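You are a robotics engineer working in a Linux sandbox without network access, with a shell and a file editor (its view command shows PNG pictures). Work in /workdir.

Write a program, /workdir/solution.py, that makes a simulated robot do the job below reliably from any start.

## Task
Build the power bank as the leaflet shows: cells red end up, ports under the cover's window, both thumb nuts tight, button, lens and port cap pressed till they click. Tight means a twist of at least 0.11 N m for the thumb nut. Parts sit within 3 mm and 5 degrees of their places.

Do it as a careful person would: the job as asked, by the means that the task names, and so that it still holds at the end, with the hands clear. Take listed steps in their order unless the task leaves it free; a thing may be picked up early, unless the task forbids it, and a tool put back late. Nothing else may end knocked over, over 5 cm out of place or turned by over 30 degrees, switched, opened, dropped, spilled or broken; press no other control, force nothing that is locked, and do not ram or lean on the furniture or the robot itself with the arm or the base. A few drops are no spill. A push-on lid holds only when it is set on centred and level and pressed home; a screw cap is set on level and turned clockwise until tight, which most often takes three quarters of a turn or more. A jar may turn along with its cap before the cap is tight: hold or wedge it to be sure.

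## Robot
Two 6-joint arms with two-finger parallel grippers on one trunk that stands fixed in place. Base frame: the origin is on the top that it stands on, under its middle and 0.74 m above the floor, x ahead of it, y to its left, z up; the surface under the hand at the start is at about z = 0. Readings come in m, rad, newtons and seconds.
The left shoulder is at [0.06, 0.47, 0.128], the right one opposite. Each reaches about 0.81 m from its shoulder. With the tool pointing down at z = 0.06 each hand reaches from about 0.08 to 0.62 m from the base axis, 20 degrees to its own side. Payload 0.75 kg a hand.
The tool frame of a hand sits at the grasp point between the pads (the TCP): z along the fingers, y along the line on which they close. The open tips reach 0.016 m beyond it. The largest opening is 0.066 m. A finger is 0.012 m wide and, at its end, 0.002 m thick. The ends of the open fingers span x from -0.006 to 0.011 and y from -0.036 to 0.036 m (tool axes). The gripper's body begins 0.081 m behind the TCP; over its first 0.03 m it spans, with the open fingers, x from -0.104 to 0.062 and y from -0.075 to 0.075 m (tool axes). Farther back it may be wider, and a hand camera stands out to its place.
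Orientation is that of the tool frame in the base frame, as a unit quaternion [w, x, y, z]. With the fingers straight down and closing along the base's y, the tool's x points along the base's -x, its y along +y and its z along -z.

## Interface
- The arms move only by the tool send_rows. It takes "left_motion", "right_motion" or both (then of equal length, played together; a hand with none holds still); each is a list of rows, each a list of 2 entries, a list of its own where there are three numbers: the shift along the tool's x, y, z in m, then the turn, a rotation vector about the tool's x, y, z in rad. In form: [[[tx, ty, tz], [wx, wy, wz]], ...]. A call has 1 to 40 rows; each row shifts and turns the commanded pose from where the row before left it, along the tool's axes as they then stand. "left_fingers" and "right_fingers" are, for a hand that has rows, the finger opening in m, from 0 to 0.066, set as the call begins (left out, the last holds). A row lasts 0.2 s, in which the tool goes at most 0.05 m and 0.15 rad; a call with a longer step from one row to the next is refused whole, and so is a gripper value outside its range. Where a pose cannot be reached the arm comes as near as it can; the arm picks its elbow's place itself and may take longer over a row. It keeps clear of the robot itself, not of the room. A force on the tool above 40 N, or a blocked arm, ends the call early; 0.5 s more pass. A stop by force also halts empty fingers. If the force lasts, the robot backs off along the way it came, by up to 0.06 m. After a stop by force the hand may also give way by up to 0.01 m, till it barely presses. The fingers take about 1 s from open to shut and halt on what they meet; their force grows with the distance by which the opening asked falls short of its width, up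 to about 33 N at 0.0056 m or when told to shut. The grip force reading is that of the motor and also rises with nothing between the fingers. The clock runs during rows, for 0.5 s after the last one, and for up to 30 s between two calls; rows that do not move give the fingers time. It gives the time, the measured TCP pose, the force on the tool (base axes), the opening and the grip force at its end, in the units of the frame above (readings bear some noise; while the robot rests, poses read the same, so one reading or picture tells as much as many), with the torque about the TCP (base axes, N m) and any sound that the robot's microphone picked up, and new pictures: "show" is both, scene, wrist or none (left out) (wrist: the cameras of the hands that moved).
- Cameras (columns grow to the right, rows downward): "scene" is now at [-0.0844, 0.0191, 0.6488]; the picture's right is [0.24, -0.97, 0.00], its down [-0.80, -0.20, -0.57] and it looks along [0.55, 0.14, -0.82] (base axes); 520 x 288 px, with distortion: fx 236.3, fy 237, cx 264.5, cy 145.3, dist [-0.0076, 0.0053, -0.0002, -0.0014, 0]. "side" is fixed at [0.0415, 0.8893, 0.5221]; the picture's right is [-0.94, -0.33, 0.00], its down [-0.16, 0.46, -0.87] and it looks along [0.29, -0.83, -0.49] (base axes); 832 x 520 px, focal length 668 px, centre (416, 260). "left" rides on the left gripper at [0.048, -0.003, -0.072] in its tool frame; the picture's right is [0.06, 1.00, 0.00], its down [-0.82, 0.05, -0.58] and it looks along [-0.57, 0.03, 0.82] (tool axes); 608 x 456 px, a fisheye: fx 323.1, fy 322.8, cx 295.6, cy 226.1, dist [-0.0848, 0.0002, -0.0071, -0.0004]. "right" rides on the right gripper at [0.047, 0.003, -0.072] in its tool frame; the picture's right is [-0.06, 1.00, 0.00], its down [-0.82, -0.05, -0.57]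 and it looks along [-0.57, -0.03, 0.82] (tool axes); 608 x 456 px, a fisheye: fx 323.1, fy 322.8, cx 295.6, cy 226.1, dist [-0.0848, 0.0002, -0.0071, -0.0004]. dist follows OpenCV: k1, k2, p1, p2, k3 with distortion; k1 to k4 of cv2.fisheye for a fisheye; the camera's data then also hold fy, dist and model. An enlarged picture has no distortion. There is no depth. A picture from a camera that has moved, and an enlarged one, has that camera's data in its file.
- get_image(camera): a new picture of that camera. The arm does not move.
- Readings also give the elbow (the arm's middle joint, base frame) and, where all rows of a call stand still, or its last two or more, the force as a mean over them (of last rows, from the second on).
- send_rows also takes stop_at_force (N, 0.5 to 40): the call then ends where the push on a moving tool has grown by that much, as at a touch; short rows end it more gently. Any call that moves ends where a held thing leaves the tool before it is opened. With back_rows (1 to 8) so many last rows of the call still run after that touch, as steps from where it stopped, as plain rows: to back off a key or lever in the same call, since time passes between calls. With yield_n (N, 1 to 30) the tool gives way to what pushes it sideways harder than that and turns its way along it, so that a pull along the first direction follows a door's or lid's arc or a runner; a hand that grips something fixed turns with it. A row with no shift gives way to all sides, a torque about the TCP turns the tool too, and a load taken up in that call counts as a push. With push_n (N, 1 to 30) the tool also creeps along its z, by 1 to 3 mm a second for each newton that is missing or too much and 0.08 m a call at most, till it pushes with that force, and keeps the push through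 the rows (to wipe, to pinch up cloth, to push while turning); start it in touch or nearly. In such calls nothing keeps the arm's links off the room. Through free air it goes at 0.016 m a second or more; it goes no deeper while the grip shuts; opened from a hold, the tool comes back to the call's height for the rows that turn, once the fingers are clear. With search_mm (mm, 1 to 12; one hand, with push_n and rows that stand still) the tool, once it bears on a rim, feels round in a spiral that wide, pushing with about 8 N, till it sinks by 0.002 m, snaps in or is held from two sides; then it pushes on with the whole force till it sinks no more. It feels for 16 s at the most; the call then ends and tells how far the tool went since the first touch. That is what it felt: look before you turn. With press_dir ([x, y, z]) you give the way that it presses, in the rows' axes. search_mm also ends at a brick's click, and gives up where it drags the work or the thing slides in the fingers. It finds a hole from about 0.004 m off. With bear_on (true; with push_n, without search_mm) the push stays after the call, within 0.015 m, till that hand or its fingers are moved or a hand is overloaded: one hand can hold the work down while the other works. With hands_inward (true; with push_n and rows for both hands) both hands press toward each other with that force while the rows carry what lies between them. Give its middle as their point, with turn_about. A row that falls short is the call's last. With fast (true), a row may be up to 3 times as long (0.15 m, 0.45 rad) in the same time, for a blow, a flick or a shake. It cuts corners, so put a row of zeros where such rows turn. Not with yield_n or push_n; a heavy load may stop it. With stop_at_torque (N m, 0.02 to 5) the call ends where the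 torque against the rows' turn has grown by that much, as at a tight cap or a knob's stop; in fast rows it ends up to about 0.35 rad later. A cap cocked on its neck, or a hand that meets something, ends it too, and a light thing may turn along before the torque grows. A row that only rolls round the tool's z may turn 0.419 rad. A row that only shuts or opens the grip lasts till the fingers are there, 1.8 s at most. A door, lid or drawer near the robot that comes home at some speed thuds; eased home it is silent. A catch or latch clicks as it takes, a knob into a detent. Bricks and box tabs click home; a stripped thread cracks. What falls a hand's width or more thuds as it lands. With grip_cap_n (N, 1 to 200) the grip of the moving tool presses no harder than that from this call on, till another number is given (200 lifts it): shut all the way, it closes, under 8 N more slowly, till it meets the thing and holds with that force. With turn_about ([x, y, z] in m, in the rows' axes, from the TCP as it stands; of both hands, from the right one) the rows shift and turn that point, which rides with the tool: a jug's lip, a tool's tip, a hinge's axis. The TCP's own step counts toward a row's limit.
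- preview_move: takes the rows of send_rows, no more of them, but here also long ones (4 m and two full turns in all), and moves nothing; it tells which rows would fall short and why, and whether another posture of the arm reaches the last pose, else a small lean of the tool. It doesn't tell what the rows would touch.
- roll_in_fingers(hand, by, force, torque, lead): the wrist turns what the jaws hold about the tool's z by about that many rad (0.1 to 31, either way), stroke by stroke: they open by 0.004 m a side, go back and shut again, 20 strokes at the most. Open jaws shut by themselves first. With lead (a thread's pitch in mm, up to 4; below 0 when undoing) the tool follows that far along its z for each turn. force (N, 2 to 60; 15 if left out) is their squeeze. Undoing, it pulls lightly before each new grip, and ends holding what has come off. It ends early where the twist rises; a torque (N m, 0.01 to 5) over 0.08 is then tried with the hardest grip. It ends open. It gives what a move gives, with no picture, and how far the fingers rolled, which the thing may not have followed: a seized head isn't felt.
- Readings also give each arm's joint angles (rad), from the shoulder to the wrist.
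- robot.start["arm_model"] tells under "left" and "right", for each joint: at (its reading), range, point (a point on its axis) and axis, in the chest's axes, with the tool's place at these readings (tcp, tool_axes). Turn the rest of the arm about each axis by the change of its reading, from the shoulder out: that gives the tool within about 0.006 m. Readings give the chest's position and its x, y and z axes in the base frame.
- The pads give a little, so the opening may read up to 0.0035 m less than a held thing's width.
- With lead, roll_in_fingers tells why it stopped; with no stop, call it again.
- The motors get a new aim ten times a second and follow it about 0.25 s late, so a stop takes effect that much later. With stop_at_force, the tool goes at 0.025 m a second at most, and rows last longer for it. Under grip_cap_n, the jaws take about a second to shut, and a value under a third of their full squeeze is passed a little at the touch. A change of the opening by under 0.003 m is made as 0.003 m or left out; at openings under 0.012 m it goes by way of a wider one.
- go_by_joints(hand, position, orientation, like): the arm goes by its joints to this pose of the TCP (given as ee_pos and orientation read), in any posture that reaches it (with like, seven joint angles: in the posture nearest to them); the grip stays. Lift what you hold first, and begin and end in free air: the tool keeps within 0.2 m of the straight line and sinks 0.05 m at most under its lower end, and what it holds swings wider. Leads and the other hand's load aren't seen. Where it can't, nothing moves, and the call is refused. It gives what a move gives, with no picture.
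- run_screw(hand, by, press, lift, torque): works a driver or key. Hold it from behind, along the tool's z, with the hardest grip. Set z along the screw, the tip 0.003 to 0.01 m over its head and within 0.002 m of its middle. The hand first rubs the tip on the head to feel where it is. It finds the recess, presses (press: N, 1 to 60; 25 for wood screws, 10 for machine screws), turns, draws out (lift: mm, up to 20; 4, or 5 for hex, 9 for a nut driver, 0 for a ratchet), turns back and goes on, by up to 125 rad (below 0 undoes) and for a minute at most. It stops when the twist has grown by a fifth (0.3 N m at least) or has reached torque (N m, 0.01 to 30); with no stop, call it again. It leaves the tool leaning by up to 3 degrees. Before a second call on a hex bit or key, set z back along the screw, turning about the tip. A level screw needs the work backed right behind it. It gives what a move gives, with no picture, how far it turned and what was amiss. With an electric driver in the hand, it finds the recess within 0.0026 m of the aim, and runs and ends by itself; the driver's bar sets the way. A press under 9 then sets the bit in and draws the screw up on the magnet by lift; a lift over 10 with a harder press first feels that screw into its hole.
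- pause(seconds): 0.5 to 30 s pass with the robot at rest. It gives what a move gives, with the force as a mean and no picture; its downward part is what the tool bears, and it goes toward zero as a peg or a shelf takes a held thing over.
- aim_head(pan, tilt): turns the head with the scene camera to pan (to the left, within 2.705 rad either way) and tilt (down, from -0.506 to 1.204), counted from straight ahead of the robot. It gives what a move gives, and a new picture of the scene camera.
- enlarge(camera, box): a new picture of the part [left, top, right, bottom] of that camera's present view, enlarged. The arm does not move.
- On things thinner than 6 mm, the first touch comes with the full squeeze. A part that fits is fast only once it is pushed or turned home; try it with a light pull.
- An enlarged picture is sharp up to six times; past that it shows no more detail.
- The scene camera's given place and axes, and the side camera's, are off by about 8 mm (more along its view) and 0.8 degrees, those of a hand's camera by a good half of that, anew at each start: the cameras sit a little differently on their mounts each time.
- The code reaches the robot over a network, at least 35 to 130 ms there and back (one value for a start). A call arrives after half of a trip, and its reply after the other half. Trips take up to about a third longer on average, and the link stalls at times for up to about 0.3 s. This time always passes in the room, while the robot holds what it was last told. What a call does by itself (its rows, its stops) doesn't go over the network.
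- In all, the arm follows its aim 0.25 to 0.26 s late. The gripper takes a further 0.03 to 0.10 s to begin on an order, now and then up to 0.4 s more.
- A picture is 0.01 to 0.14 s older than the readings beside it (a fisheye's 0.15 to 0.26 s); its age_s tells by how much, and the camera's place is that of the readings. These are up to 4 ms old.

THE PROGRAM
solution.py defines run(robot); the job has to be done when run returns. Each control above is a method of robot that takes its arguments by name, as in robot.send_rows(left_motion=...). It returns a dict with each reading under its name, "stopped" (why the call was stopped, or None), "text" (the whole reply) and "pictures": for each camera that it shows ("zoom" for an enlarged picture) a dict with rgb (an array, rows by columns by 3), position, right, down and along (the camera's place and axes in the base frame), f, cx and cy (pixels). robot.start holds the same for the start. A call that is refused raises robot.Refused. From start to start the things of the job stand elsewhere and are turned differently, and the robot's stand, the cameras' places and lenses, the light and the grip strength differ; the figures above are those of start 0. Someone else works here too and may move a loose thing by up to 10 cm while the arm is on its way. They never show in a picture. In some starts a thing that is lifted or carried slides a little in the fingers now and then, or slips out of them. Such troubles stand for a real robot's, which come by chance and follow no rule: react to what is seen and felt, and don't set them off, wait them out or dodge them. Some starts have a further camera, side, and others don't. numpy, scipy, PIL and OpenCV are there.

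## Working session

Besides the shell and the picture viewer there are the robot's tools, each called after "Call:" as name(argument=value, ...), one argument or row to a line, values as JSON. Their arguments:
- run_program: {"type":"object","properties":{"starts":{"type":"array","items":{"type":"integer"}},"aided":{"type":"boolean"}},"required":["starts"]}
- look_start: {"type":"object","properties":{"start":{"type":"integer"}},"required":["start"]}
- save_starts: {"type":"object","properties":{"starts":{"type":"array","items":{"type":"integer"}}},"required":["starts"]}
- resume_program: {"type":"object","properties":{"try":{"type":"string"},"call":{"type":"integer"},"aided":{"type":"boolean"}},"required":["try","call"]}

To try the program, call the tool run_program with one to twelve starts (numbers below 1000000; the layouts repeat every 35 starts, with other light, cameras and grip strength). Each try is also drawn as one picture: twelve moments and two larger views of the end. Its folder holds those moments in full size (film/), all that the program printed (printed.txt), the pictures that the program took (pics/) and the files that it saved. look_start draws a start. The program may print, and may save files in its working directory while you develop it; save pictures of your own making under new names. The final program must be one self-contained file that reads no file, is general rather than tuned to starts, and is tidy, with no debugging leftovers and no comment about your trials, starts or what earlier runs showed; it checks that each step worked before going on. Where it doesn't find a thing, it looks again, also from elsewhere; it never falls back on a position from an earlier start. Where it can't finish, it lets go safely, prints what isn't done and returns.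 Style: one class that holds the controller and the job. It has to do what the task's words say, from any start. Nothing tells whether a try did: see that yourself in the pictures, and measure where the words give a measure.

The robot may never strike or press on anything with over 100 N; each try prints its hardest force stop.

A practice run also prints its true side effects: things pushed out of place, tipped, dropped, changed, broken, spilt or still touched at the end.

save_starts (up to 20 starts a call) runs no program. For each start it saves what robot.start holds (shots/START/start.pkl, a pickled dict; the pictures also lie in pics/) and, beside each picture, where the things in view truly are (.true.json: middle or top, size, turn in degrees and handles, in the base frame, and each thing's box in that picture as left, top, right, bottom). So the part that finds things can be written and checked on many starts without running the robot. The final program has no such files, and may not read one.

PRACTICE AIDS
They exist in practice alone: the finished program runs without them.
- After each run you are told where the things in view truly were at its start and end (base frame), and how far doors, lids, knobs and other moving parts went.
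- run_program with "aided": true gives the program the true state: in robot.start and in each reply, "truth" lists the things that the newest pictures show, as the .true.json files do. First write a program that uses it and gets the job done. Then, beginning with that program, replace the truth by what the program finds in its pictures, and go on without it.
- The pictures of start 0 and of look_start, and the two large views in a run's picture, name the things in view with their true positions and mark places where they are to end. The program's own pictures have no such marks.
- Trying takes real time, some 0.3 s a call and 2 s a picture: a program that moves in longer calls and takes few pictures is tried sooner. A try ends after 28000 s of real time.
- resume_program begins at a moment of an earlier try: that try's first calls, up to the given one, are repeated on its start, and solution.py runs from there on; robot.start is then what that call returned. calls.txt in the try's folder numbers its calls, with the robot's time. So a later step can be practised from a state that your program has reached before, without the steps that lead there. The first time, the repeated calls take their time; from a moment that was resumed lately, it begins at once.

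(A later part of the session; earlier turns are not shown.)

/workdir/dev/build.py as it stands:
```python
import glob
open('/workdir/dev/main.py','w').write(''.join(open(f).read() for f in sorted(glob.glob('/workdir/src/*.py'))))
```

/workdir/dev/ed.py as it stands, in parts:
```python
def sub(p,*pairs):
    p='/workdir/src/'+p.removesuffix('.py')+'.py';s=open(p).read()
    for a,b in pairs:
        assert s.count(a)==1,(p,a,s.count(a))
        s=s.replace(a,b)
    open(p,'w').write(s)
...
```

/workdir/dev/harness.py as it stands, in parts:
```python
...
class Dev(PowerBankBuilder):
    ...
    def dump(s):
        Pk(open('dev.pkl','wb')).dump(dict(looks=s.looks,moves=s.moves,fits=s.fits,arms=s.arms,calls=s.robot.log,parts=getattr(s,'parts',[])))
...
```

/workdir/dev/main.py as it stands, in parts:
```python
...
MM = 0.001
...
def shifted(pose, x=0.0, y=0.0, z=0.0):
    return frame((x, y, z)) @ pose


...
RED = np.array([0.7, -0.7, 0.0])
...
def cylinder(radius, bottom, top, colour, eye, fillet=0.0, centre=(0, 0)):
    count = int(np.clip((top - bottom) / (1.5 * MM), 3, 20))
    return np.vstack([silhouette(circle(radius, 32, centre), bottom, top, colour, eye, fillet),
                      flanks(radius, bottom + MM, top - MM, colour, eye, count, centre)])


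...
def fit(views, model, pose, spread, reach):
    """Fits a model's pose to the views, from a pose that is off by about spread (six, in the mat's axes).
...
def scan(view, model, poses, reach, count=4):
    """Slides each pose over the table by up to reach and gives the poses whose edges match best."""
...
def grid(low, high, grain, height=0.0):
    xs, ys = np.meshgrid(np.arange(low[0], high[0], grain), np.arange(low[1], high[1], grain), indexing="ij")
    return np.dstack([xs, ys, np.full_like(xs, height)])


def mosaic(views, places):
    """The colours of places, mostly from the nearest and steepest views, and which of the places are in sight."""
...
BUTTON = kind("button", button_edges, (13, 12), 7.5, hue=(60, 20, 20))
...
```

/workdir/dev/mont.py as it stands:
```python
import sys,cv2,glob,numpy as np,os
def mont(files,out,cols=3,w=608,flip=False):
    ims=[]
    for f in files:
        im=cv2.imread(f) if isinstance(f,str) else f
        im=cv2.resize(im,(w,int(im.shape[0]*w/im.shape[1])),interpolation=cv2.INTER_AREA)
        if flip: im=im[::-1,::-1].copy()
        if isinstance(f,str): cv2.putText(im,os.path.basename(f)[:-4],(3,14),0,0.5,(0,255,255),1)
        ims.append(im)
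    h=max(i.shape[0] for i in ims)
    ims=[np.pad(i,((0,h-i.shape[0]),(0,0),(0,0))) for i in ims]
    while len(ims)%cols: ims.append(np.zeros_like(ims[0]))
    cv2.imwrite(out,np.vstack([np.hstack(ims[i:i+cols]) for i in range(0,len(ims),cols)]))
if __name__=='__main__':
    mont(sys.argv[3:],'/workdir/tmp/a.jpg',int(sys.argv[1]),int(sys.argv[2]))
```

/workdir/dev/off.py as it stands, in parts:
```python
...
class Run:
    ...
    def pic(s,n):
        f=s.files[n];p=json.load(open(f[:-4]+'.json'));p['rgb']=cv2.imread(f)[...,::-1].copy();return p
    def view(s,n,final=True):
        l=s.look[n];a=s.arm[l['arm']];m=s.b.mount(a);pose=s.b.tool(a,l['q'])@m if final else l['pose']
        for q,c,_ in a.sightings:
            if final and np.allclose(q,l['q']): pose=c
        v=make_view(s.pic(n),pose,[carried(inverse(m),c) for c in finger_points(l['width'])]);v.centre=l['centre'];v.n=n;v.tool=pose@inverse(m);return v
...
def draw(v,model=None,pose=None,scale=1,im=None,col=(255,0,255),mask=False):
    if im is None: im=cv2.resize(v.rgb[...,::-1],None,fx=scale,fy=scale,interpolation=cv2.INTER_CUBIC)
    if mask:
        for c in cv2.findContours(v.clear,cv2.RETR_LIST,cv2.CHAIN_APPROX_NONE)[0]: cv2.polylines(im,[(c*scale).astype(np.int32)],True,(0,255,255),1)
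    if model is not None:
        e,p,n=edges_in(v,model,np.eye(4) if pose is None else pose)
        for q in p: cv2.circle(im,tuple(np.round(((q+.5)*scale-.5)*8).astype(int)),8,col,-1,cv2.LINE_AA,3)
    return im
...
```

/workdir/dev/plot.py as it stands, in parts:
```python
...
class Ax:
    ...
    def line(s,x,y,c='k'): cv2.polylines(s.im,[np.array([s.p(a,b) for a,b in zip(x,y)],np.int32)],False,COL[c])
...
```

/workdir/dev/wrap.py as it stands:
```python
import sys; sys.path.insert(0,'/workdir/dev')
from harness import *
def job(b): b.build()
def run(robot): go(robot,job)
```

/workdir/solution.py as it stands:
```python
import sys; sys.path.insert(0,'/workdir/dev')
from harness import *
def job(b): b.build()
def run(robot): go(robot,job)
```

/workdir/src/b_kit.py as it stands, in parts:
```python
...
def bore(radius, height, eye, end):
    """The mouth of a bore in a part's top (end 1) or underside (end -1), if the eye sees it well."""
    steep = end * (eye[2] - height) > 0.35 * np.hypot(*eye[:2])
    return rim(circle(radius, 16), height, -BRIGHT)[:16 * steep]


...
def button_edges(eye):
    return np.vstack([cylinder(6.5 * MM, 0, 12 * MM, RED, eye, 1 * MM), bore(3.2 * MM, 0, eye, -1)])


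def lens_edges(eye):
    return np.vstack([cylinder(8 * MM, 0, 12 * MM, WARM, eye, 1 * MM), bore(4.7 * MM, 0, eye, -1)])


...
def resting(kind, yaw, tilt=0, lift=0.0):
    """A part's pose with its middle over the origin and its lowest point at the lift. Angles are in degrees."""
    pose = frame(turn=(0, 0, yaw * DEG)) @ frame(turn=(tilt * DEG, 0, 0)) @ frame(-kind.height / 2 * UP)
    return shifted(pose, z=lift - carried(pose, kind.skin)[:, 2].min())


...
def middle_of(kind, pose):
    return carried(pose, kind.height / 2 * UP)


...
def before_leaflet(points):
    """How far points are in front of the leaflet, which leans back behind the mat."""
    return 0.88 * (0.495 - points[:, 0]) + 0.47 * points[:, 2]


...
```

```bash
cd /workdir; cat dev/t48.py; echo ------; cat dev/t47.py; echo -----; cat dev/harness.py; ls runs | tail -20; ls shots/15 shots/15/pics
```

```text
from off import *
ims=[]
for name in sys.argv[1:]:
    r=Run(name);ns=[l['n'] for l in r.looks if l['box'] is None and l['n']<175];vs=[r.view(n,True) for n in ns]
    im=ortho(vs,(.46,.17),0.0,.36,.96,.00075)
    for y in np.arange(-.3,.65,.1):
        x=int((.17+.48-y)/.00075);cv2.line(im,(x,0),(x,12),(0,255,255));cv2.putText(im,'%.1f'%y,(x,24),0,.4,(0,255,255))
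    for xx in (.4,.5,.6):
        yy=int((.46+.18-xx)/.00075);cv2.line(im,(0,yy),(1280,yy),(0,255,255));cv2.putText(im,'%.1f'%xx,(0,yy),0,.4,(0,255,255))
    ims.append(im[:400])
cv2.imwrite('/workdir/tmp/a.jpg',np.vstack(ims))
------
from off import *
n,d=Un(open(f'/workdir/runs/{sys.argv[1]}/ck_{sys.argv[2]}.pkl','rb')).load();b=PowerBankBuilder.__new__(PowerBankBuilder);b.__dict__.update(d);b.note=print
st=STAGES[len(b.fitted)];p=[p for p in b.parts if p.kind is st.kind][0];print(1000*p.pose[:3,3])
ob=b.obstacles(p.pose,[p]);out=[]
for a in b.arms:
 for g in p.kind.grips:
  for each in p.pose@p.kind.alike:
    T=each@g.pose
    if b.reaches(a,T):
        q=b.joints(a,T)+a.calibration[:6];w=g.width+2*GAPE;c=carried(T,np.vstack([*finger_points(w),HAND_CORNERS]))
        out.append((1000*b.room(a,T,g.width,GAPE,ob),a.side,180-tilt_of(T)/DEG,yaw_of(each)/DEG,b.reaches(a,shifted(T,z=.04)),1000*(c[:,2]-floor_under(c)).min(),1000*before_leaflet(c).min(),1000*hand_distance(carried(inverse(T),ob),g.width,w).min(),1000*hand_distance(carried(inverse(T),ob),g.width,w-.004).min(),*q))
print('room side lean yaw up floor leaflet hand hand3 q')
for o in sorted(out)[::-1][:10]: print(np.array(o))
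t=time.time()
try: pl=b.plan(st);print(pl.arm.name,pl.rating*1000,pl.end[:3,3],time.time()-t)
except Mishap as m: print(m)
-----
import os;os.environ["OMP_NUM_THREADS"]=os.environ["OPENBLAS_NUM_THREADS"]="1"
import pickle,time,sys,traceback,os
import main
from main import *
del run
np.set_printoptions(precision=2,suppress=True,linewidth=200)
KINDS={k.name:k for k in vars(main).values() if isinstance(k,SimpleNamespace) and hasattr(k,'edges')}
class Pk(pickle.Pickler):
    def persistent_id(s,o): return None if not isinstance(o,SimpleNamespace) else o.name if hasattr(o,'edges') else [x is o for x in STAGES].index(True) if hasattr(o,'entry') else None
class Un(pickle.Unpickler):
    def persistent_load(s,n): return KINDS[n] if n in KINDS else STAGES[n]
LOG=sys.stdout if os.getcwd() in('/workdir','/workdir/dev') else open('log.txt','w')
class Proxy:
    def __init__(s,robot,n=0): s._r=robot;s.n=n;s.start=robot.start;s.Refused=robot.Refused;s.log=[];s.last=robot.start;s.clock=robot.start.get('clock',0)
    def __getattr__(s,name):
        f=getattr(s._r,name)
        def call(**k):
            s.n+=1
            try: r=f(**k)
            except s._r.Refused as e: print('REFUSED',s.n,name,e);raise
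            s.log.append((s.n,name,k,{a:b for a,b in r.items() if a!='pictures'}))
            if 'clock' in r: s.last=r;s.clock=r['clock']
            if r['stopped']: print('  [%d] stopped: %s'%(s.n,r['stopped'][:150]),file=LOG)
            odd={a:b for a,b in r.items() if 'sound' in a or 'heard' in a}
            if odd or name in('roll_in_fingers',) or 'push_n' in k: print(s.n,'TEXT',odd,' | '.join(l for l in r['text'].split('\n') if not l.startswith(('left_','right_','chest','head pan'))),file=LOG)
            return r
        return call
class Dev(PowerBankBuilder):
    def __init__(s,robot,state=None):
        s.looks=[];s.moves=[];s.fits=[]
        if state is None: super().__init__(Proxy(robot))
        else:
            n,d=state;s.clicks=0;s.__dict__.update(d);[a.__dict__.setdefault("barred",[]) for a in s.arms];s.robot=Proxy(robot,n)
    def look(s,arm,box=None):
        v=super().look(arm,box);v.n=s.robot.n
        s.looks.append(dict(n=s.robot.n,arm=arm.name,q=arm.q.copy(),width=arm.width,box=box,pose=v.pose,centre=v.centre));return v
    def send(s,arm,aims,*a,**k):
        q0=arm.q.copy();r=super().send(arm,aims,*a,**k)
        s.moves.append(dict(n=s.robot.n,arm=arm.name,q0=q0,q=arm.q.copy(),aims=np.array(aims),way=arm.way.copy(),trim=arm.trim.copy(),force=arm.force,stopped=r['stopped']));return r
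    def note(s,*w):
        print(s.robot.n,*w,file=LOG,flush=True)
        if w[0] in('MISHAP','JAM'): print(s.robot.n,'stage',len(s.fitted),*w)
    def complete(s,stage):
        super().complete(stage);s.checkpoint(str(len(s.fitted)));s.dump()
    def checkpoint(s,name):
        d={k:v for k,v in s.__dict__.items() if k not in('robot','looks','moves','fits')}
        Pk(open(f'ck_{name}.pkl','wb')).dump((s.robot.n,d));print(f'== {name}: call {s.robot.n} clock {s.robot.clock:.0f} cpu {time.process_time():.0f}',file=LOG,flush=True)
    def dump(s):
        Pk(open('dev.pkl','wb')).dump(dict(looks=s.looks,moves=s.moves,fits=s.fits,arms=s.arms,calls=s.robot.log,parts=getattr(s,'parts',[])))
def go(robot,job,state=None):
    b=Dev(robot,Un(open(state,'rb')).load() if state else None);t=time.process_time()
    try: job(b)
    except Exception: print(traceback.format_exc()[-900:])
    finally: b.dump();print('fitted %d cpu %.1f clock %.0f calls %d'%(len(b.fitted),time.process_time()-t,b.robot.clock,b.robot.n))
def peek(b,arm,target,size,yaw,lean,dist,ang=15,tip=0):
    T=tool_pose((0,0,0),yaw*DEG,lean*DEG,tip*DEG);local=np.array([.048-dist*np.sin(ang*DEG),0,-.072+dist*np.cos(ang*DEG)])
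    T[:3,3]=np.array(target)-T[:3,:3]@local;T=b.within_reach(arm,T)
    if np.linalg.norm(T[:2,3]-b.tool(arm)[:2,3])>.1 or abs(b.joints(arm,T)-arm.q)[5]>.5: b.travel(arm,T,height=.17)
    else: b.move(arm,T)
    w=b.look(arm);pts=np.array(target)+np.array([(x,y,z) for x in(-1,1) for y in(-1,1) for z in(-1,1)])*size
    return w,b.close_look(arm,w,pts)

def P(kind,x,y,z,yaw=0): return SimpleNamespace(kind=kind,sure=True,pose=frame((x,y,z),(0,0,yaw*DEG)))
040_start0
041_start49
042_start0
043_start0
044_start56
044_start57
044_start59
044_start61
044_start67
044_start69
044_start83
044_start87
045_start42
045_start45
045_start50
045_start51
045_start58
045_start60
045_start70
045_start71
shots/15:
pics
start.pkl

shots/15/pics:
000_left.json
000_left.png
000_left.true.json
000_right.json
000_right.png
000_right.true.json
000_scene.json
000_scene.png
000_scene.true.json
000_side.json
000_side.png
000_side.true.json
```

```bash
cd /workdir/dev; cat off.py; cat > t48.py <<'E'
from off import *
ims=[]
for name in sys.argv[1:]:
    r=Run(name);ns=[l['n'] for l in r.looks if l['box'] is None and l['n']<175];vs=[r.view(n,True) for n in ns]
    g=.00075
    G=grid((.28,-.32),(.64,.64),g)
    im=mosaic(vs,G)[0][::-1,::-1,::-1].astype(np.uint8).copy()
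    for y in np.arange(-.3,.65,.1):
        x=int((.64-y)/g);cv2.line(im,(x,0),(x,12),(0,255,255));cv2.putText(im,'%.1f'%y,(x,24),0,.4,(0,255,255))
    for xx in (.4,.5,.6):
        yy=int((.64-xx)/g);cv2.line(im,(0,yy),(1280,yy),(0,255,255));cv2.putText(im,'%.1f'%xx,(0,yy),0,.4,(0,255,255))
    ims.append(im[:400])
cv2.imwrite('/workdir/tmp/a.jpg',np.vstack(ims))
E
python3 t48.py 045_start50 045_start51 044_start83
```

```text
import sys,glob,json,pickle,os,time;sys.path.insert(0,'/workdir/dev')
from main import *
from harness import Un,KINDS
from mont import mont
np.set_printoptions(precision=2,suppress=True,linewidth=200)
class Run:
    def __init__(s,d):
        s.d=d=d if '/' in d else sorted(glob.glob('/workdir/runs/'+d))[-1];s.__dict__.update(Un(open(d+'/dev.pkl','rb')).load());s.b=PowerBankBuilder.__new__(PowerBankBuilder);s.arm={a.name:a for a in s.arms};s.look={l['n']:l for l in s.looks}
        fs=sorted(glob.glob(d+'/pics/*.png'),key=lambda f:int(os.path.basename(f).split('_')[0]));ns=[c[0] for c in s.calls if c[1] in('get_image','enlarge','aim_head')];s.files=dict(zip(ns[::-1],fs[::-1]))
        s.start=int(d.split('start')[-1].split('_')[0])
    def pic(s,n):
        f=s.files[n];p=json.load(open(f[:-4]+'.json'));p['rgb']=cv2.imread(f)[...,::-1].copy();return p
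    def view(s,n,final=True):
        l=s.look[n];a=s.arm[l['arm']];m=s.b.mount(a);pose=s.b.tool(a,l['q'])@m if final else l['pose']
        for q,c,_ in a.sightings:
            if final and np.allclose(q,l['q']): pose=c
        v=make_view(s.pic(n),pose,[carried(inverse(m),c) for c in finger_points(l['width'])]);v.centre=l['centre'];v.n=n;v.tool=pose@inverse(m);return v
    def truth(s):
        th=json.load(open(f'/workdir/shots/{s.start%35}/pics/000_scene.true.json'))['things']
        o=[x for x in th if x['name']=='contact plate'][0]['centre'][1]-.01
        for x in th: x['centre'][1]-=o
        return th
def draw(v,model=None,pose=None,scale=1,im=None,col=(255,0,255),mask=False):
    if im is None: im=cv2.resize(v.rgb[...,::-1],None,fx=scale,fy=scale,interpolation=cv2.INTER_CUBIC)
    if mask:
        for c in cv2.findContours(v.clear,cv2.RETR_LIST,cv2.CHAIN_APPROX_NONE)[0]: cv2.polylines(im,[(c*scale).astype(np.int32)],True,(0,255,255),1)
    if model is not None:
        e,p,n=edges_in(v,model,np.eye(4) if pose is None else pose)
        for q in p: cv2.circle(im,tuple(np.round(((q+.5)*scale-.5)*8).astype(int)),8,col,-1,cv2.LINE_AA,3)
    return im
def plan_view(v,z,lo,hi,g):
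    p=grid(lo,hi,g,z);return (*mosaic([v],p),p)
def ortho(v,c,z,w,h,grain,gain=1):
    im,ok,_=plan_view(v,z,(c[0]-w/2,c[1]-h/2),(c[0]+w/2,c[1]+h/2),grain);return np.clip(im[::-1,::-1,::-1]*gain*(.5+.5*ok[::-1,::-1,None]),0,255).astype(np.uint8)

def recal(r,ns=None):
    for a in r.arms:
        ls=[l for l in r.looks if l['arm']==a.name and l['box'] is None];vs=[r.view(l['n']) for l in ls];a.sightings=[]
        for l,v in zip(ls,vs):
            a.q=l['q'];r.b.look=lambda arm:v;r.b.sight_mat(a,np.eye(18)*1e-9)
        r.b.solve_calibration(a);r.b.solve_calibration(a)
        print(a.name,len(a.sightings),np.array([gap(r.b.tool(a,q)@r.b.mount(a),cam) for q,cam,w in a.sightings]).std(0)*1000);a.sightings=[]
```

View /workdir/tmp/a.jpg

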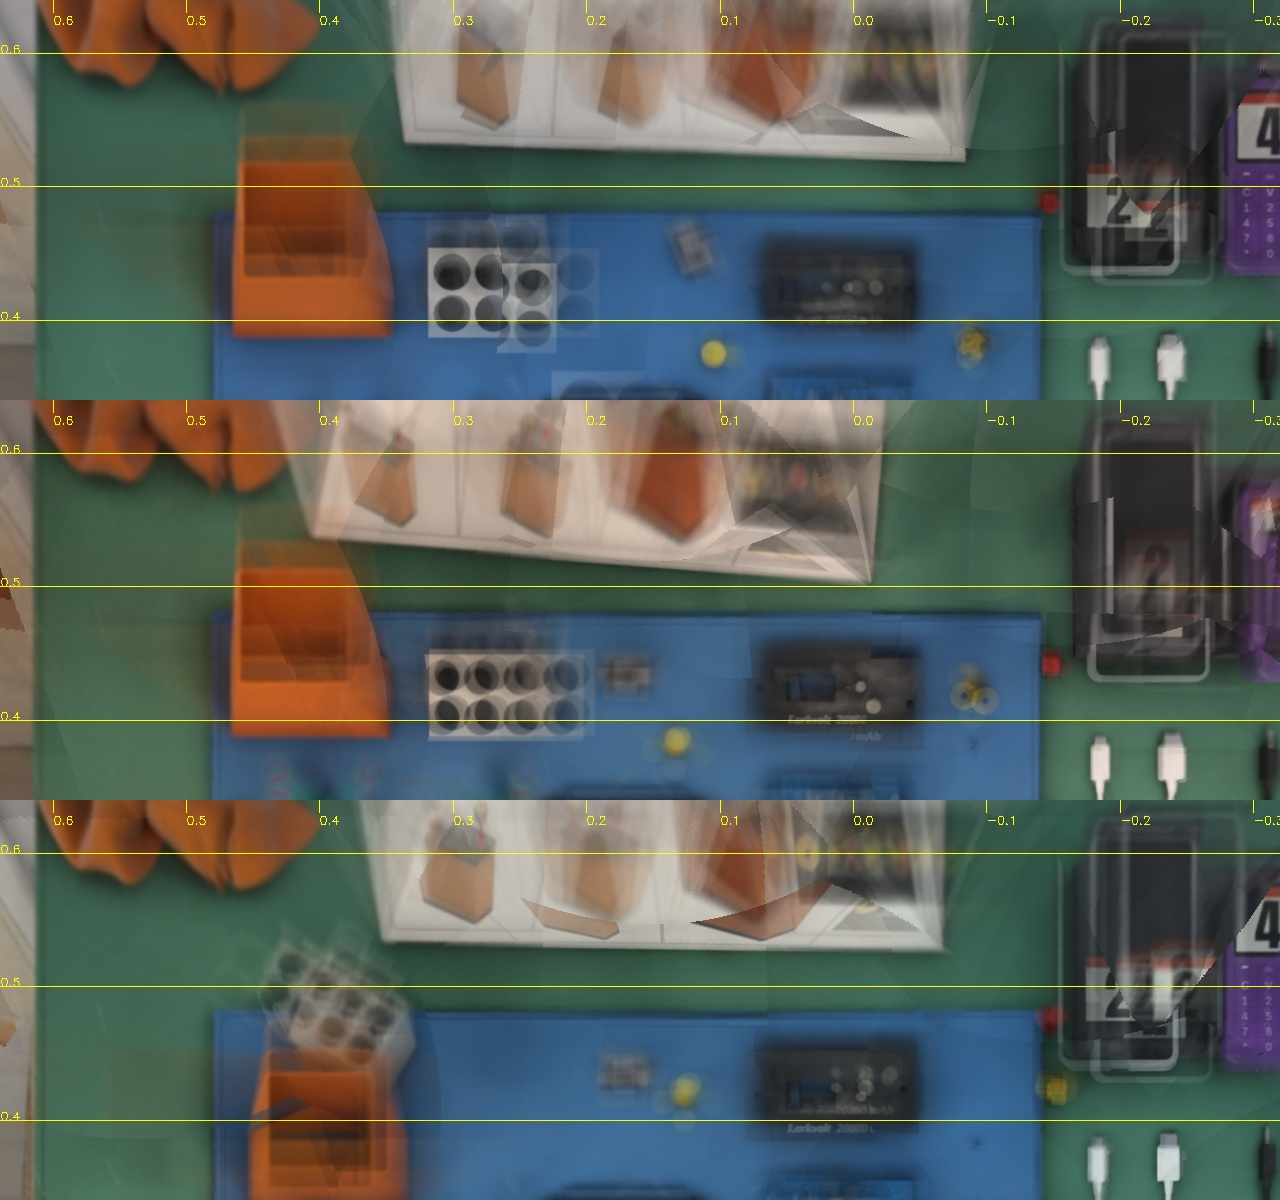

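```bash
cd /workdir/dev; cat ed.py; python3 - <<'E'
from ed import *
sub('b_kit',('''    """How far points are in front of the leaflet, which leans back behind the mat."""
    return 0.88 * (0.495 - points[:, 0]) + 0.47 * points[:, 2]''','''    """How far points are in front of the leaflet, which leans back behind the mat, or to its right."""
    return np.maximum(0.88 * (0.495 - points[:, 0]) + 0.47 * points[:, 2], -0.1 - points[:, 1])'''))
E
python3 build.py; python3 t47.py 045_start50 17
```

```text
def sub(p,*pairs):
    p='/workdir/src/'+p.removesuffix('.py')+'.py';s=open(p).read()
    for a,b in pairs:
        assert s.count(a)==1,(p,a,s.count(a))
        s=s.replace(a,b)
    open(p,'w').write(s)
def cut(p,a,b,new):
    p='/workdir/src/'+p.removesuffix('.py')+'.py';s=open(p).read();i=s.index(a);j=s.index(b,i+1) if b else len(s);open(p,'w').write(s[:i]+new+s[j:])
[ 487.03 -145.62    0.  ]
room side lean yaw up floor leaflet hand hand3 q
[  -0.01   -1.     24.   -146.89    1.      1.13   17.49    1.01    1.01    0.79    0.82    1.03   -0.41    1.39   -1.25]
[-0.11 -1.   24.   33.11  1.    1.13 16.5   1.01  1.01  0.79  0.82  1.04 -0.41  1.39  1.89]
[  -0.74   -1.      8.   -161.89    1.      1.58    7.84   -0.29   -0.29    0.69    0.8     1.03   -0.13    1.36   -1.16]
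[  -0.84   -1.     24.   -131.89    1.      1.13    6.96    0.23    0.23    0.8     0.74    1.2    -0.45    1.22   -1.44]
[-0.86 -1.    8.   18.11  1.    1.58  6.59 -0.29 -0.29  0.68  0.79  1.04 -0.13  1.36  1.98]
[-0.88 -1.   24.   48.11  1.    1.13 19.6   0.23  0.23  0.79  0.73  1.2  -0.45  1.22  1.69]
[  -1.13   -1.     16.   -161.89    1.      1.28    7.09   -0.42   -0.42    0.74    0.85    0.94   -0.25    1.46   -1.1 ]
[-1.28 -1.   16.   18.11  1.    1.28  4.72 -0.42 -0.42  0.73  0.84  0.96 -0.25  1.46  2.04]
[  -1.35   -1.     16.   -146.89    1.      1.28   17.92   -0.59    1.17    0.75    0.79    1.07   -0.28    1.34   -1.32]
[-1.42 -1.   16.   33.11  1.    1.28 16.59 -0.59  1.17  0.74  0.78  1.07 -0.28  1.34  1.81]
  level [np.float64(-999.5)]
  level [np.float64(0.3)]
right 0.2639831160819029 [ 0.31 -0.11  0.01] 3.8303544521331787
```

```bash
cd /workdir; grep -n "== 17\|== 18" runs/045_start51/log.txt; awk '/== 17/,/== 18/' runs/045_start51/log.txt | grep -v "nudge\|line \|level" | cut -c1-260
```

```text
619:== 17: call 894 clock 1463 cpu 54
742:== 18: call 1078 clock 1844 cpu 132
== 17: call 894 clock 1463 cpu 54
894 PLAN right button shift 0.0 alpha 90 [ 439.97 -154.31    6.42] [163.   115.2    6.42] tilts 0 0
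899 measure button [-0.42  0.41 -0.21 -1.07  0.01 21.72] 1.0 0.94
903 at grip [-0.05 -0.73 -0.68 -2.84  2.98 -5.27]
904 shut 0.0114 28.7 [-0.24 -0.75 -0.78 -3.98  1.55 -5.97]
911 held button [  1.18   0.13   0.8  -20.05  11.57   7.68] 0.89 from plan [  0.97   0.01  -0.92 -23.11   7.78  -0.03]
914 set [-1.38  1.06  2.3   5.82 -0.29  1.96] [ -2.6 -13.2   3.9]
926 identify button [158.63 111.05   6.42] ['butt t90 y148 z7 0.74 54', 'butt t92 y155 z6 0.66 36', 'butt t90 y-31 z6 0.62 28', 'butt t92 y-36 z6 0.62 26', 'butt t92 y-24 z6 0.61 24']
926 PLAN left button shift 1.4 alpha 90 [154.22 106.75   6.42] [160.   176.     6.42] tilts 0 0
930 measure button [ 0.04 -0.72 -0.5   0.15 -0.09  9.49] 1.0 1.0
934 at grip [-0.74  1.12 -0.49 -1.55 -1.44 -7.07]
935 shut 0.0118 28.5 [-0.73  1.11 -0.31 -1.41 -1.29 -7.08]
940 held button [ -0.23  -0.39   0.11 -15.88  -0.16   4.12] 1.0 from plan [ 0.24  0.2   1.14 15.88 -4.12 -0.  ]
943 set [-0.39 -0.32 -0.09 -0.75 -0.17 -1.83] [-4.2  9.3  2.6]
953 identify button [159.6  169.68   6.42] ['butt t90 y-180 z6 1.00 96', 'butt t90 y-180 z6 1.00 96', 'butt t90 y-180 z6 1.00 96', 'butt t90 y0 z6 0.88 84', 'butt t90 y0 z6 0.88 84']
953 PLAN left button shift 1.9 alpha 58 [160.69 163.53   6.42] [360.   411.45   9.55] tilts 32 44
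957 measure button [-0.01  0.01 -0.18 -0.16  0.   -4.87] 1.0 1.0
960 at grip [-0.55 -0.1   0.02 -0.72 -1.74  4.84]
961 shut 0.0122 28.9 [-0.74 -0.15 -0.01 -1.33 -2.05  5.38]
966 held button [ -0.08   0.13  -0.28  17.58 -13.83  -3.29] 0.95 from plan [  0.08   0.34   0.34 -17.57  14.23   0.03]
969 set [-0.32  0.15 -0.08 -4.57 -1.54  0.42] [-4.3  0.2  4.9]
981 identify button [359.67 410.17  15.35] ['butt t179 y111 z14 0.77 68', 'butt t0 y-121 z15 0.79 56', 'butt t94 y-90 z15 0.74 46', 'butt t86 y-82 z16 0.73 44', 'butt t86 y1 z15 0.69 36']
981 PLAN left button shift 1.0 alpha 135 [359.26 411.15  20.  ] [420.   426.    14.42] tilts 45 45
985 measure button [ 0.44  0.57  0.54 -1.53 -2.72  1.26] 0.91 0.95
990 at grip [-0.03 -0.86 -0.91 -4.86  9.62 -1.46]
991 shut 0.0118 28.7 [-0.17 -0.66 -0.36 -7.02 12.46 -2.96]
996 held button [ 0.13  0.29  0.25 -0.9  -0.02  5.31] 0.69 from plan [ 0.13 -0.05 -0.03 -0.89  5.31 -0.01]
1001 set [ 0.49 -0.33  0.7  -6.34  7.23 -1.2 ] [-1.2  1.4  6.6]
1011 identify button [420.48 419.67  14.42] ['butt t90 y0 z15 1.00 96', 'butt t90 y0 z15 1.00 96', 'butt t91 y1 z15 1.00 94', 'butt t90 y-180 z15 0.86 80', 'butt t90 y-180 z15 0.86 80']
1011 PLAN left button shift 2.6 alpha 58 [420.68 424.36  14.42] [361.45 350.     9.55] tilts 32 44
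1015 measure button [ 0.37 -0.48  0.27 -3.76 -0.05  3.58] 1.0 1.0
1019 at grip [-0.95 -0.1   1.53  0.82  3.88  6.98]
1020 shut 0.0118 29.1 [-1.02 -0.14  1.72  0.95  4.92  5.7 ]
1027 held button [-0.05 -0.47  0.09  2.33  4.99  0.61] 0.97 from plan [ 0.47  1.93  0.18 -5.    2.39 -0.  ]
1030 set [ 1.84 -0.09  0.15  0.16 -6.14 -1.72] [-9.9  4.1  5.9]
1040 identify button [361.81 349.91  15.4 ] ['butt t0 y163 z14 0.91 78', 'butt t94 y-179 z14 0.77 52', 'butt t85 y-88 z14 0.76 50', 'butt t85 y-88 z14 0.75 48', 'butt t86 y-172 z14 0.73 44']
1040 PLAN left button fit 5.1 alpha 0 [362.86 351.43   8.  ] [305.87 158.87 113.77] tilts 0 0
1044 measure button [-0.15  0.01 -0.13  0.29  0.82 -0.06] 1.0 1.0
1047 at grip [-1.05 -0.21  0.12  0.1   0.16  0.12]
1048 shut 0.0118 29.1 [-1.15 -0.23  0.19  0.12  0.02  0.15]
1053 held button [ 0.19  0.01  0.13  8.11  4.12 -0.03] 0.97 from plan [0.19 1.11 0.33 8.86 2.06 0.  ]
1054 stack [ -0.35   0.74   0.44  -0.01  -0.08 -24.03] 0.94 106
1058 in [ 0.42  0.18 -5.33  3.78  7.87  3.19] [-1.7  1.9  4. ]
1058 down [0.42 0.18 0.67 3.78 7.87 3.19] [-1.7  1.9  4. ] 0.0118
1064 stack [ -1.91   0.8    1.02  -0.01  -0.1  -18.98] 0.74 176
1064 inspect button [ 1.   -0.09  0.11  1.63  2.06 -0.21] 1.0
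1069 touch [ 0.58 -0.21 -0.58 -1.56  0.46  1.21] [-3.5  7.7 -0.1]
1070 push 14 [ 0.37 -0.08 -0.88 -1.15  0.84  1.11] [ 5.4 -8.  23.6]
1071 TEXT {'heard': 'snap'} clock: 1836.0 | left joints allow a turn about the tool's z of: [2.269, -3.665] | heard: snap
1071 push 21 [ 0.38 -0.46 -1.99 -1.83  1.33  1.16] [ 3.9 -6.4 27.9]
1078 stack [ -2.08   1.08   1.16  -0.    -0.11 -19.23] 0.74 176
1078 inspect button [ 1.11 -0.46 -1.36  1.23 -0.91  0.25] 1.0
== 18: call 1078 clock 1844 cpu 132
```

```bash
cd /workdir; cat dev/fv.py; cd dev; python3 - <<'E'
from off import *
r=Run('045_start51')
ns=[l['n'] for l in r.looks if l['box'] is not None and 894<l['n']<1045]
print(ns)
ims=[]
for n in ns:
    im=cv2.resize(r.pic(n)['rgb'][...,::-1],(230,230));cv2.putText(im,str(n),(3,14),0,.5,(0,255,255));ims.append(im)
while len(ims)%6: ims.append(ims[0]*0)
cv2.imwrite('/workdir/tmp/a.jpg',np.vstack([np.hstack(ims[i:i+6]) for i in range(0,len(ims),6)]))
E
```

```text
from off import *
# fv.py RUN cols width [w] n...  : overlays of recorded fits
r=Run(sys.argv[1]);ims=[];F={f[0]:f for f in r.fits};ns=[int(a) for a in sys.argv[4:]] or sorted(F)
for n in ns:
    v=r.view(n,False);f=F.get(n) or F.get(n+1)
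    im=draw(v,KINDS[f[1]].edges if f[1] in KINDS else STAGES[f[1]].guide if f[1]<20 else rod_edges,f[2],mask=True) if f else draw(v);cv2.putText(im,str(n),(3,32),0,1.1,(0,255,255),2);ims.append(im)
mont(ims,'/workdir/tmp/a.jpg',int(sys.argv[2]),int(sys.argv[3]))
[899, 911, 922, 926, 930, 940, 949, 953, 957, 966, 977, 981, 985, 996, 1007, 1011, 1015, 1027, 1036, 1040, 1044]
```

View /workdir/tmp/a.jpg

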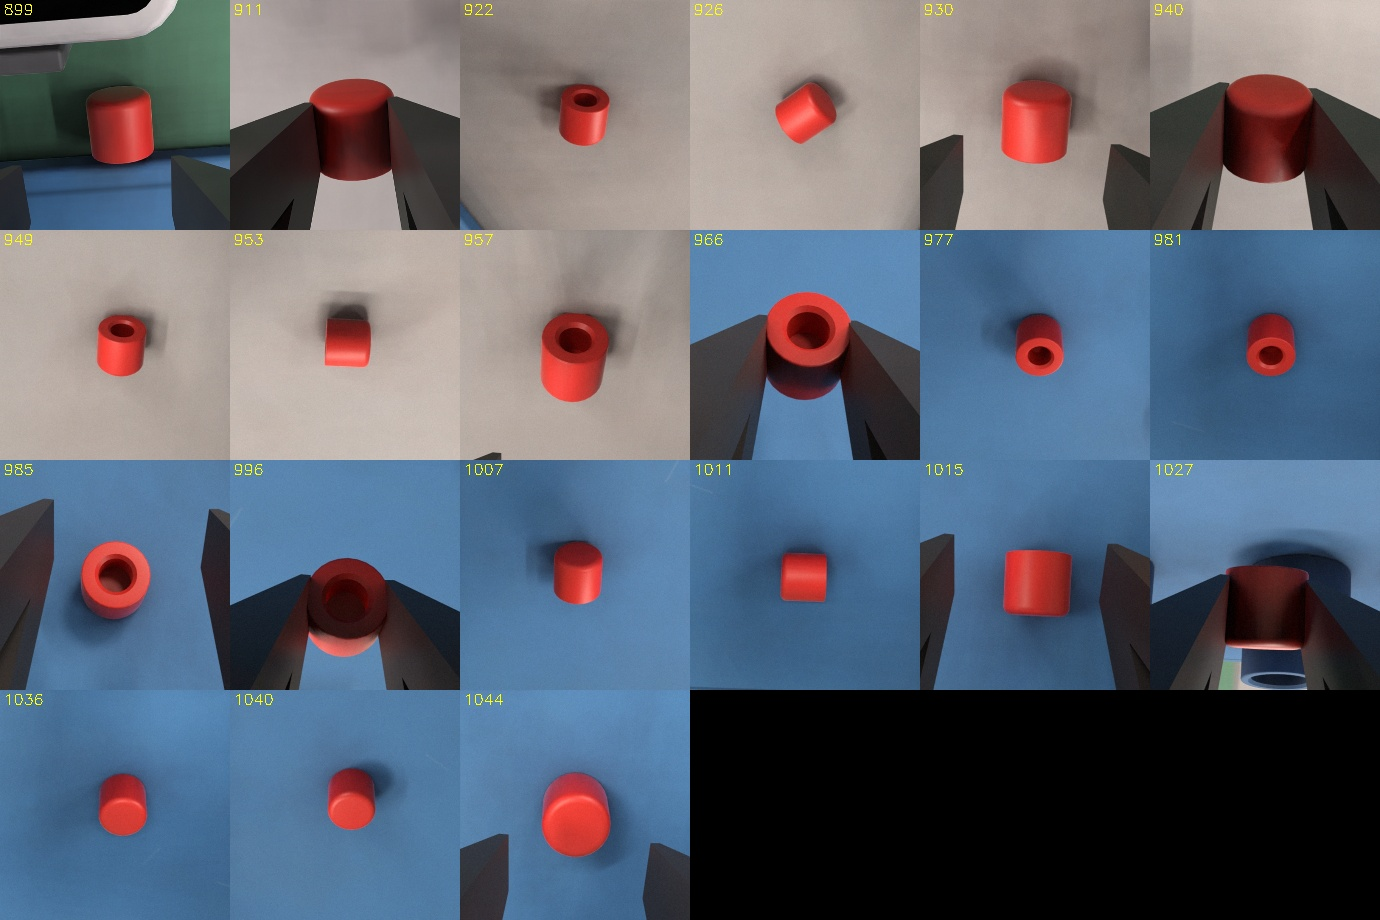

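```bash
cd /workdir/dev; cat > t49.py <<'E'
from off import *
r=Run('045_start51')
ims=[]
for ns,mid in (((949,953),(159.6,169.68,6.42)),((922,926),(158.63,111.05,6.42)),((1007,1011),(420.48,419.67,14.42)),((977,981),(359.67,410.17,15.35))):
    vs=[r.view(n,False) for n in ns]
    for yaw,t in ((0,90),(180,90),(148,90),(-32,90),(0,180),(0,0)):
        p=resting(BUTTON,yaw,t);p=shifted(p,*(np.array(mid)/1000-middle_of(BUTTON,p)))
        f=fit(vs,BUTTON.edges,p,(0.003, 0.003, 0.0015, 0.06, 0.06, 0.2), 1.5 * MM)
        print(ns,yaw,t,round(f.share,2),f.lead,f.count)
        if f.share>.7: ims.append(draw(vs[0],BUTTON.edges,f.pose)[100:-100,100:-100] if 1 else 0)
mont(ims,'/workdir/tmp/a.jpg',5,280)
E
python3 t49.py
```

```text
(949, 953) 0 90 0.88 84 112
(949, 953) 180 90 1.0 96 96
(949, 953) 148 90 1.0 96 96
(949, 953) -32 90 0.88 84 112
(949, 953) 0 180 0.52 4 128
(949, 953) 0 0 0.67 32 96
(922, 926) 0 90 0.61 24 112
(922, 926) 180 90 0.57 16 112
(922, 926) 148 90 0.74 54 112
(922, 926) -32 90 0.64 32 112
(922, 926) 0 180 0.45 -14 128
(922, 926) 0 0 0.58 16 96
(1007, 1011) 0 90 1.0 96 96
(1007, 1011) 180 90 0.86 80 112
(1007, 1011) 148 90 0.86 80 112
(1007, 1011) -32 90 1.0 96 96
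(1007, 1011) 0 180 0.54 10 128
(1007, 1011) 0 0 0.68 34 96
(977, 981) 0 90 0.69 36 96
(977, 981) 180 90 0.63 30 112
(977, 981) 148 90 0.31 -42 112
(977, 981) -32 90 0.38 -24 96
(977, 981) 0 180 0.76 66 128
(977, 981) 0 0 0.8 58 96
```

View /workdir/tmp/a.jpg

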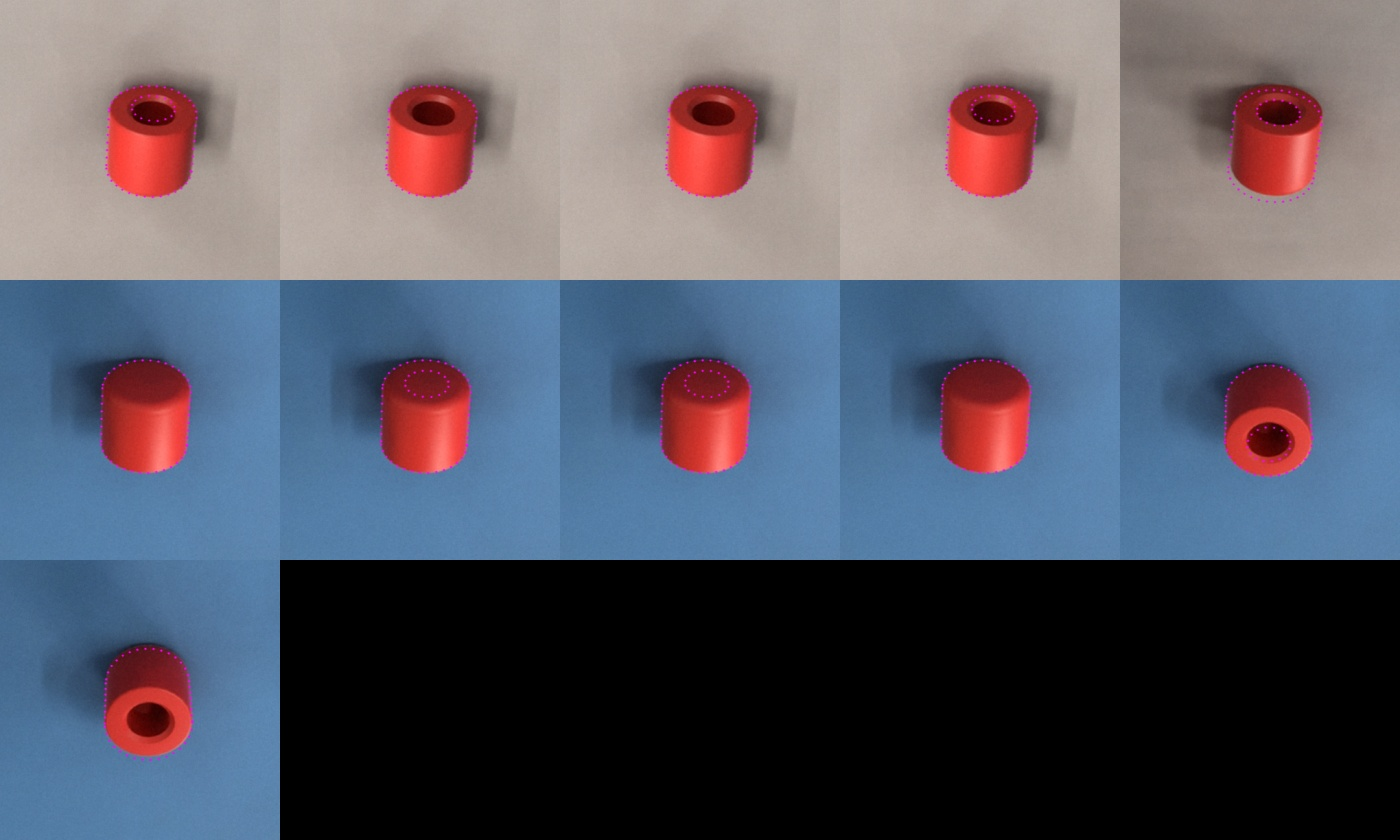

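```bash
cd /workdir/dev; grep -h "identify \(button\|lens\|thumb\|spacer\)" ../runs/04[45]*/log.txt ../runs/039*/log.txt | grep -c .; cat > t49.py <<'E'
from off import *
import re
cases=[]
for d in sorted(glob.glob('/workdir/runs/04[45]*')+glob.glob('/workdir/runs/039*')):
    r=None
    for line in open(d+'/log.txt'):
        m=re.match(r"(\d+) identify (.*?) \[(.*?)\] \['(\w+) t(\d+) y(-?\d+) z(-?\d+) (\S+) (-?\d+)'",line)
        if m and m[4] in('butt','lens') and int(m[5])>45 and float(m[8])>.6:
            r=r or Run(d);n=int(m[1]);ns=[l['n'] for l in r.looks if l['box'] is not None and l['n']<=n][-2:]
            cases.append((d[-11:],n,m[4],np.array(m[3].split(),float),int(m[5]),int(m[6]),int(m[7]),[r.view(k,False) for k in ns]))
pickle.dump(cases,open('/workdir/tmp/ends.pkl','wb'));print(len(cases))
for c in cases: print(c[:7])
E
python3 t49.py
```

```text
176
5
('045_start51', 117, 'butt', array([ 437., -148.,    6.]), 93, 179, 6)
('045_start51', 926, 'butt', array([158.63, 111.05,   6.42]), 90, 148, 7)
('045_start51', 953, 'butt', array([159.6 , 169.68,   6.42]), 90, -180, 6)
('045_start51', 981, 'butt', array([359.67, 410.17,  15.35]), 179, 111, 14)
('045_start51', 1011, 'butt', array([420.48, 419.67,  14.42]), 90, 0, 15)
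```

```bash
cd /workdir/dev; grep -h "identify \(lens\|thumb\)" ../runs/0[234]*/log.txt | grep "\['lens t[1-9][0-9]" | cut -c1-200 | head; cat > t50.py <<'E'
from off import *
cases=pickle.load(open('/workdir/tmp/ends.pkl','rb'))
true={117:(179,90),926:(148,90),953:(0,90),981:(0,180),1011:(0,90)}
for rad in (3.2,3.35,3.5):
  for dep in (0,.3,.5,.7,.9):
    def model(eye): return np.vstack([cylinder(6.5 * MM, 0, 12 * MM, RED, eye, 1 * MM), bore(rad * MM, dep*MM, eye, -1)])
    out=[]
    for d,n,k,mid,t,y,z,vs in cases:
        yaw,t=true[n];L=[]
        for yy,tt in ((yaw,t),(yaw+180,t) if t==90 else (0,0)):
            p=resting(BUTTON,yy,tt);p=shifted(p,*(mid/1000-middle_of(BUTTON,p)))
            best=max((fit(vs,model,s,(0.003, 0.003, 0.0015, 0.06, 0.06, 0.2), 1.5 * MM) for s in scan(vs[0],model,[p],6*MM,1)),key=lambda f:f.lead)
            L.append(best.lead)
        out.append('%3d/%3d'%tuple(L))
    print(rad,dep,*out,sep='  ')
E
python3 t50.py
```

```text
154 identify thumb nut [ 422.   -152.5     8.89] ['lens t85 y-1 z9 0.62 26', 'thum t92 y-2 z8 0.57 20', 'lens t95 y179 z9 0.59 20', 'thum t34 y-24 z8 0.55 12', 'thum t42 y-45 z8 0.51 3']
3.2  0   74/ 66   54/ 28   84/ 96   68/ 60   96/ 80
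3.2  0.3   74/ 68   58/ 14   88/ 96   68/ 60   96/ 80
3.2  0.5   74/ 72   62/ 22  102/ 96   74/ 60   96/ 80
3.2  0.7   74/ 80   62/ 22  112/ 96   88/ 60   96/ 80
3.2  0.9   74/ 76   56/ 34  112/ 96   92/ 60   96/ 88
3.35  0   74/ 64   54/ 26   86/ 96   68/ 60   96/ 80
3.35  0.3   74/ 64   46/ 18   88/ 96   64/ 60   96/ 80
3.35  0.5   74/ 72   54/ 20   98/ 96   76/ 60   96/ 80
3.35  0.7   74/ 78   60/ 24  112/ 96   80/ 60   96/ 88
3.35  0.9   74/ 78   60/ 24  112/ 96   80/ 60   96/ 86
3.5  0   74/ 64   28/ 26   88/ 96   58/ 60   96/ 80
3.5  0.3   74/ 66   36/ 18   96/ 96   78/ 60   96/ 80
3.5  0.5   74/ 70   50/ 22   96/ 96   64/ 60   96/ 82
3.5  0.7   74/ 80   56/ 22   98/ 96   60/ 60   96/ 86
3.5  0.9   74/ 86   58/ 34  108/ 96   60/ 60   96/ 86
```

```bash
cd /workdir/dev; python3 - <<'E'
from ed import *
sub('b_kit',('bore(3.2 * MM, 0, eye, -1)','bore(3.2 * MM, 0.7 * MM, eye, -1)'),('bore(4.7 * MM, 0, eye, -1)','bore(4.7 * MM, 0.7 * MM, eye, -1)'))
E
python3 build.py; cat > t51.py <<'E'
from off import *
cases=pickle.load(open('/workdir/tmp/ends.pkl','rb'))
d,n,k,mid,t,y,z,vs=cases[0];ims=[]
for yy in (179,0):
    p=resting(BUTTON,yy,90);p=shifted(p,*(mid/1000-middle_of(BUTTON,p)))
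    best=max((fit(vs,BUTTON.edges,s,(0.003, 0.003, 0.0015, 0.06, 0.06, 0.2), 1.5 * MM) for s in scan(vs[0],BUTTON.edges,[p],6*MM,1)),key=lambda f:f.lead)
    print(best.lead,best.count)
    ims+=[draw(v,BUTTON.edges,best.pose) for v in vs]
mont(ims,'/workdir/tmp/a.jpg',4,340)
E
python3 t51.py; grep -l "154 identify thumb nut" ../runs/0*/log.txt
```

```text
74 96
80 112
../runs/027_start13/log.txt
../runs/039_start54/log.txt
../runs/039_start55/log.txt
```

View /workdir/tmp/a.jpg

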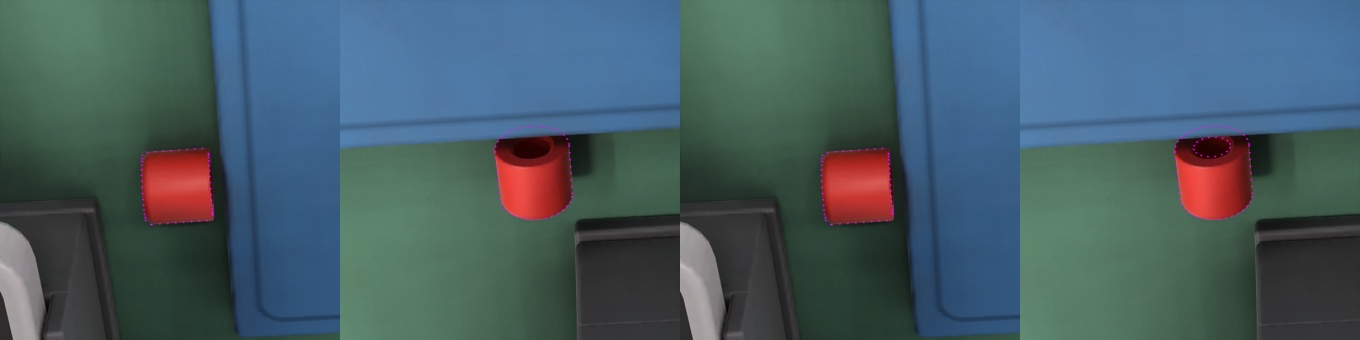

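```bash
cd /workdir; cp dev/wrap.py solution.py
```

```text
(no output)
```

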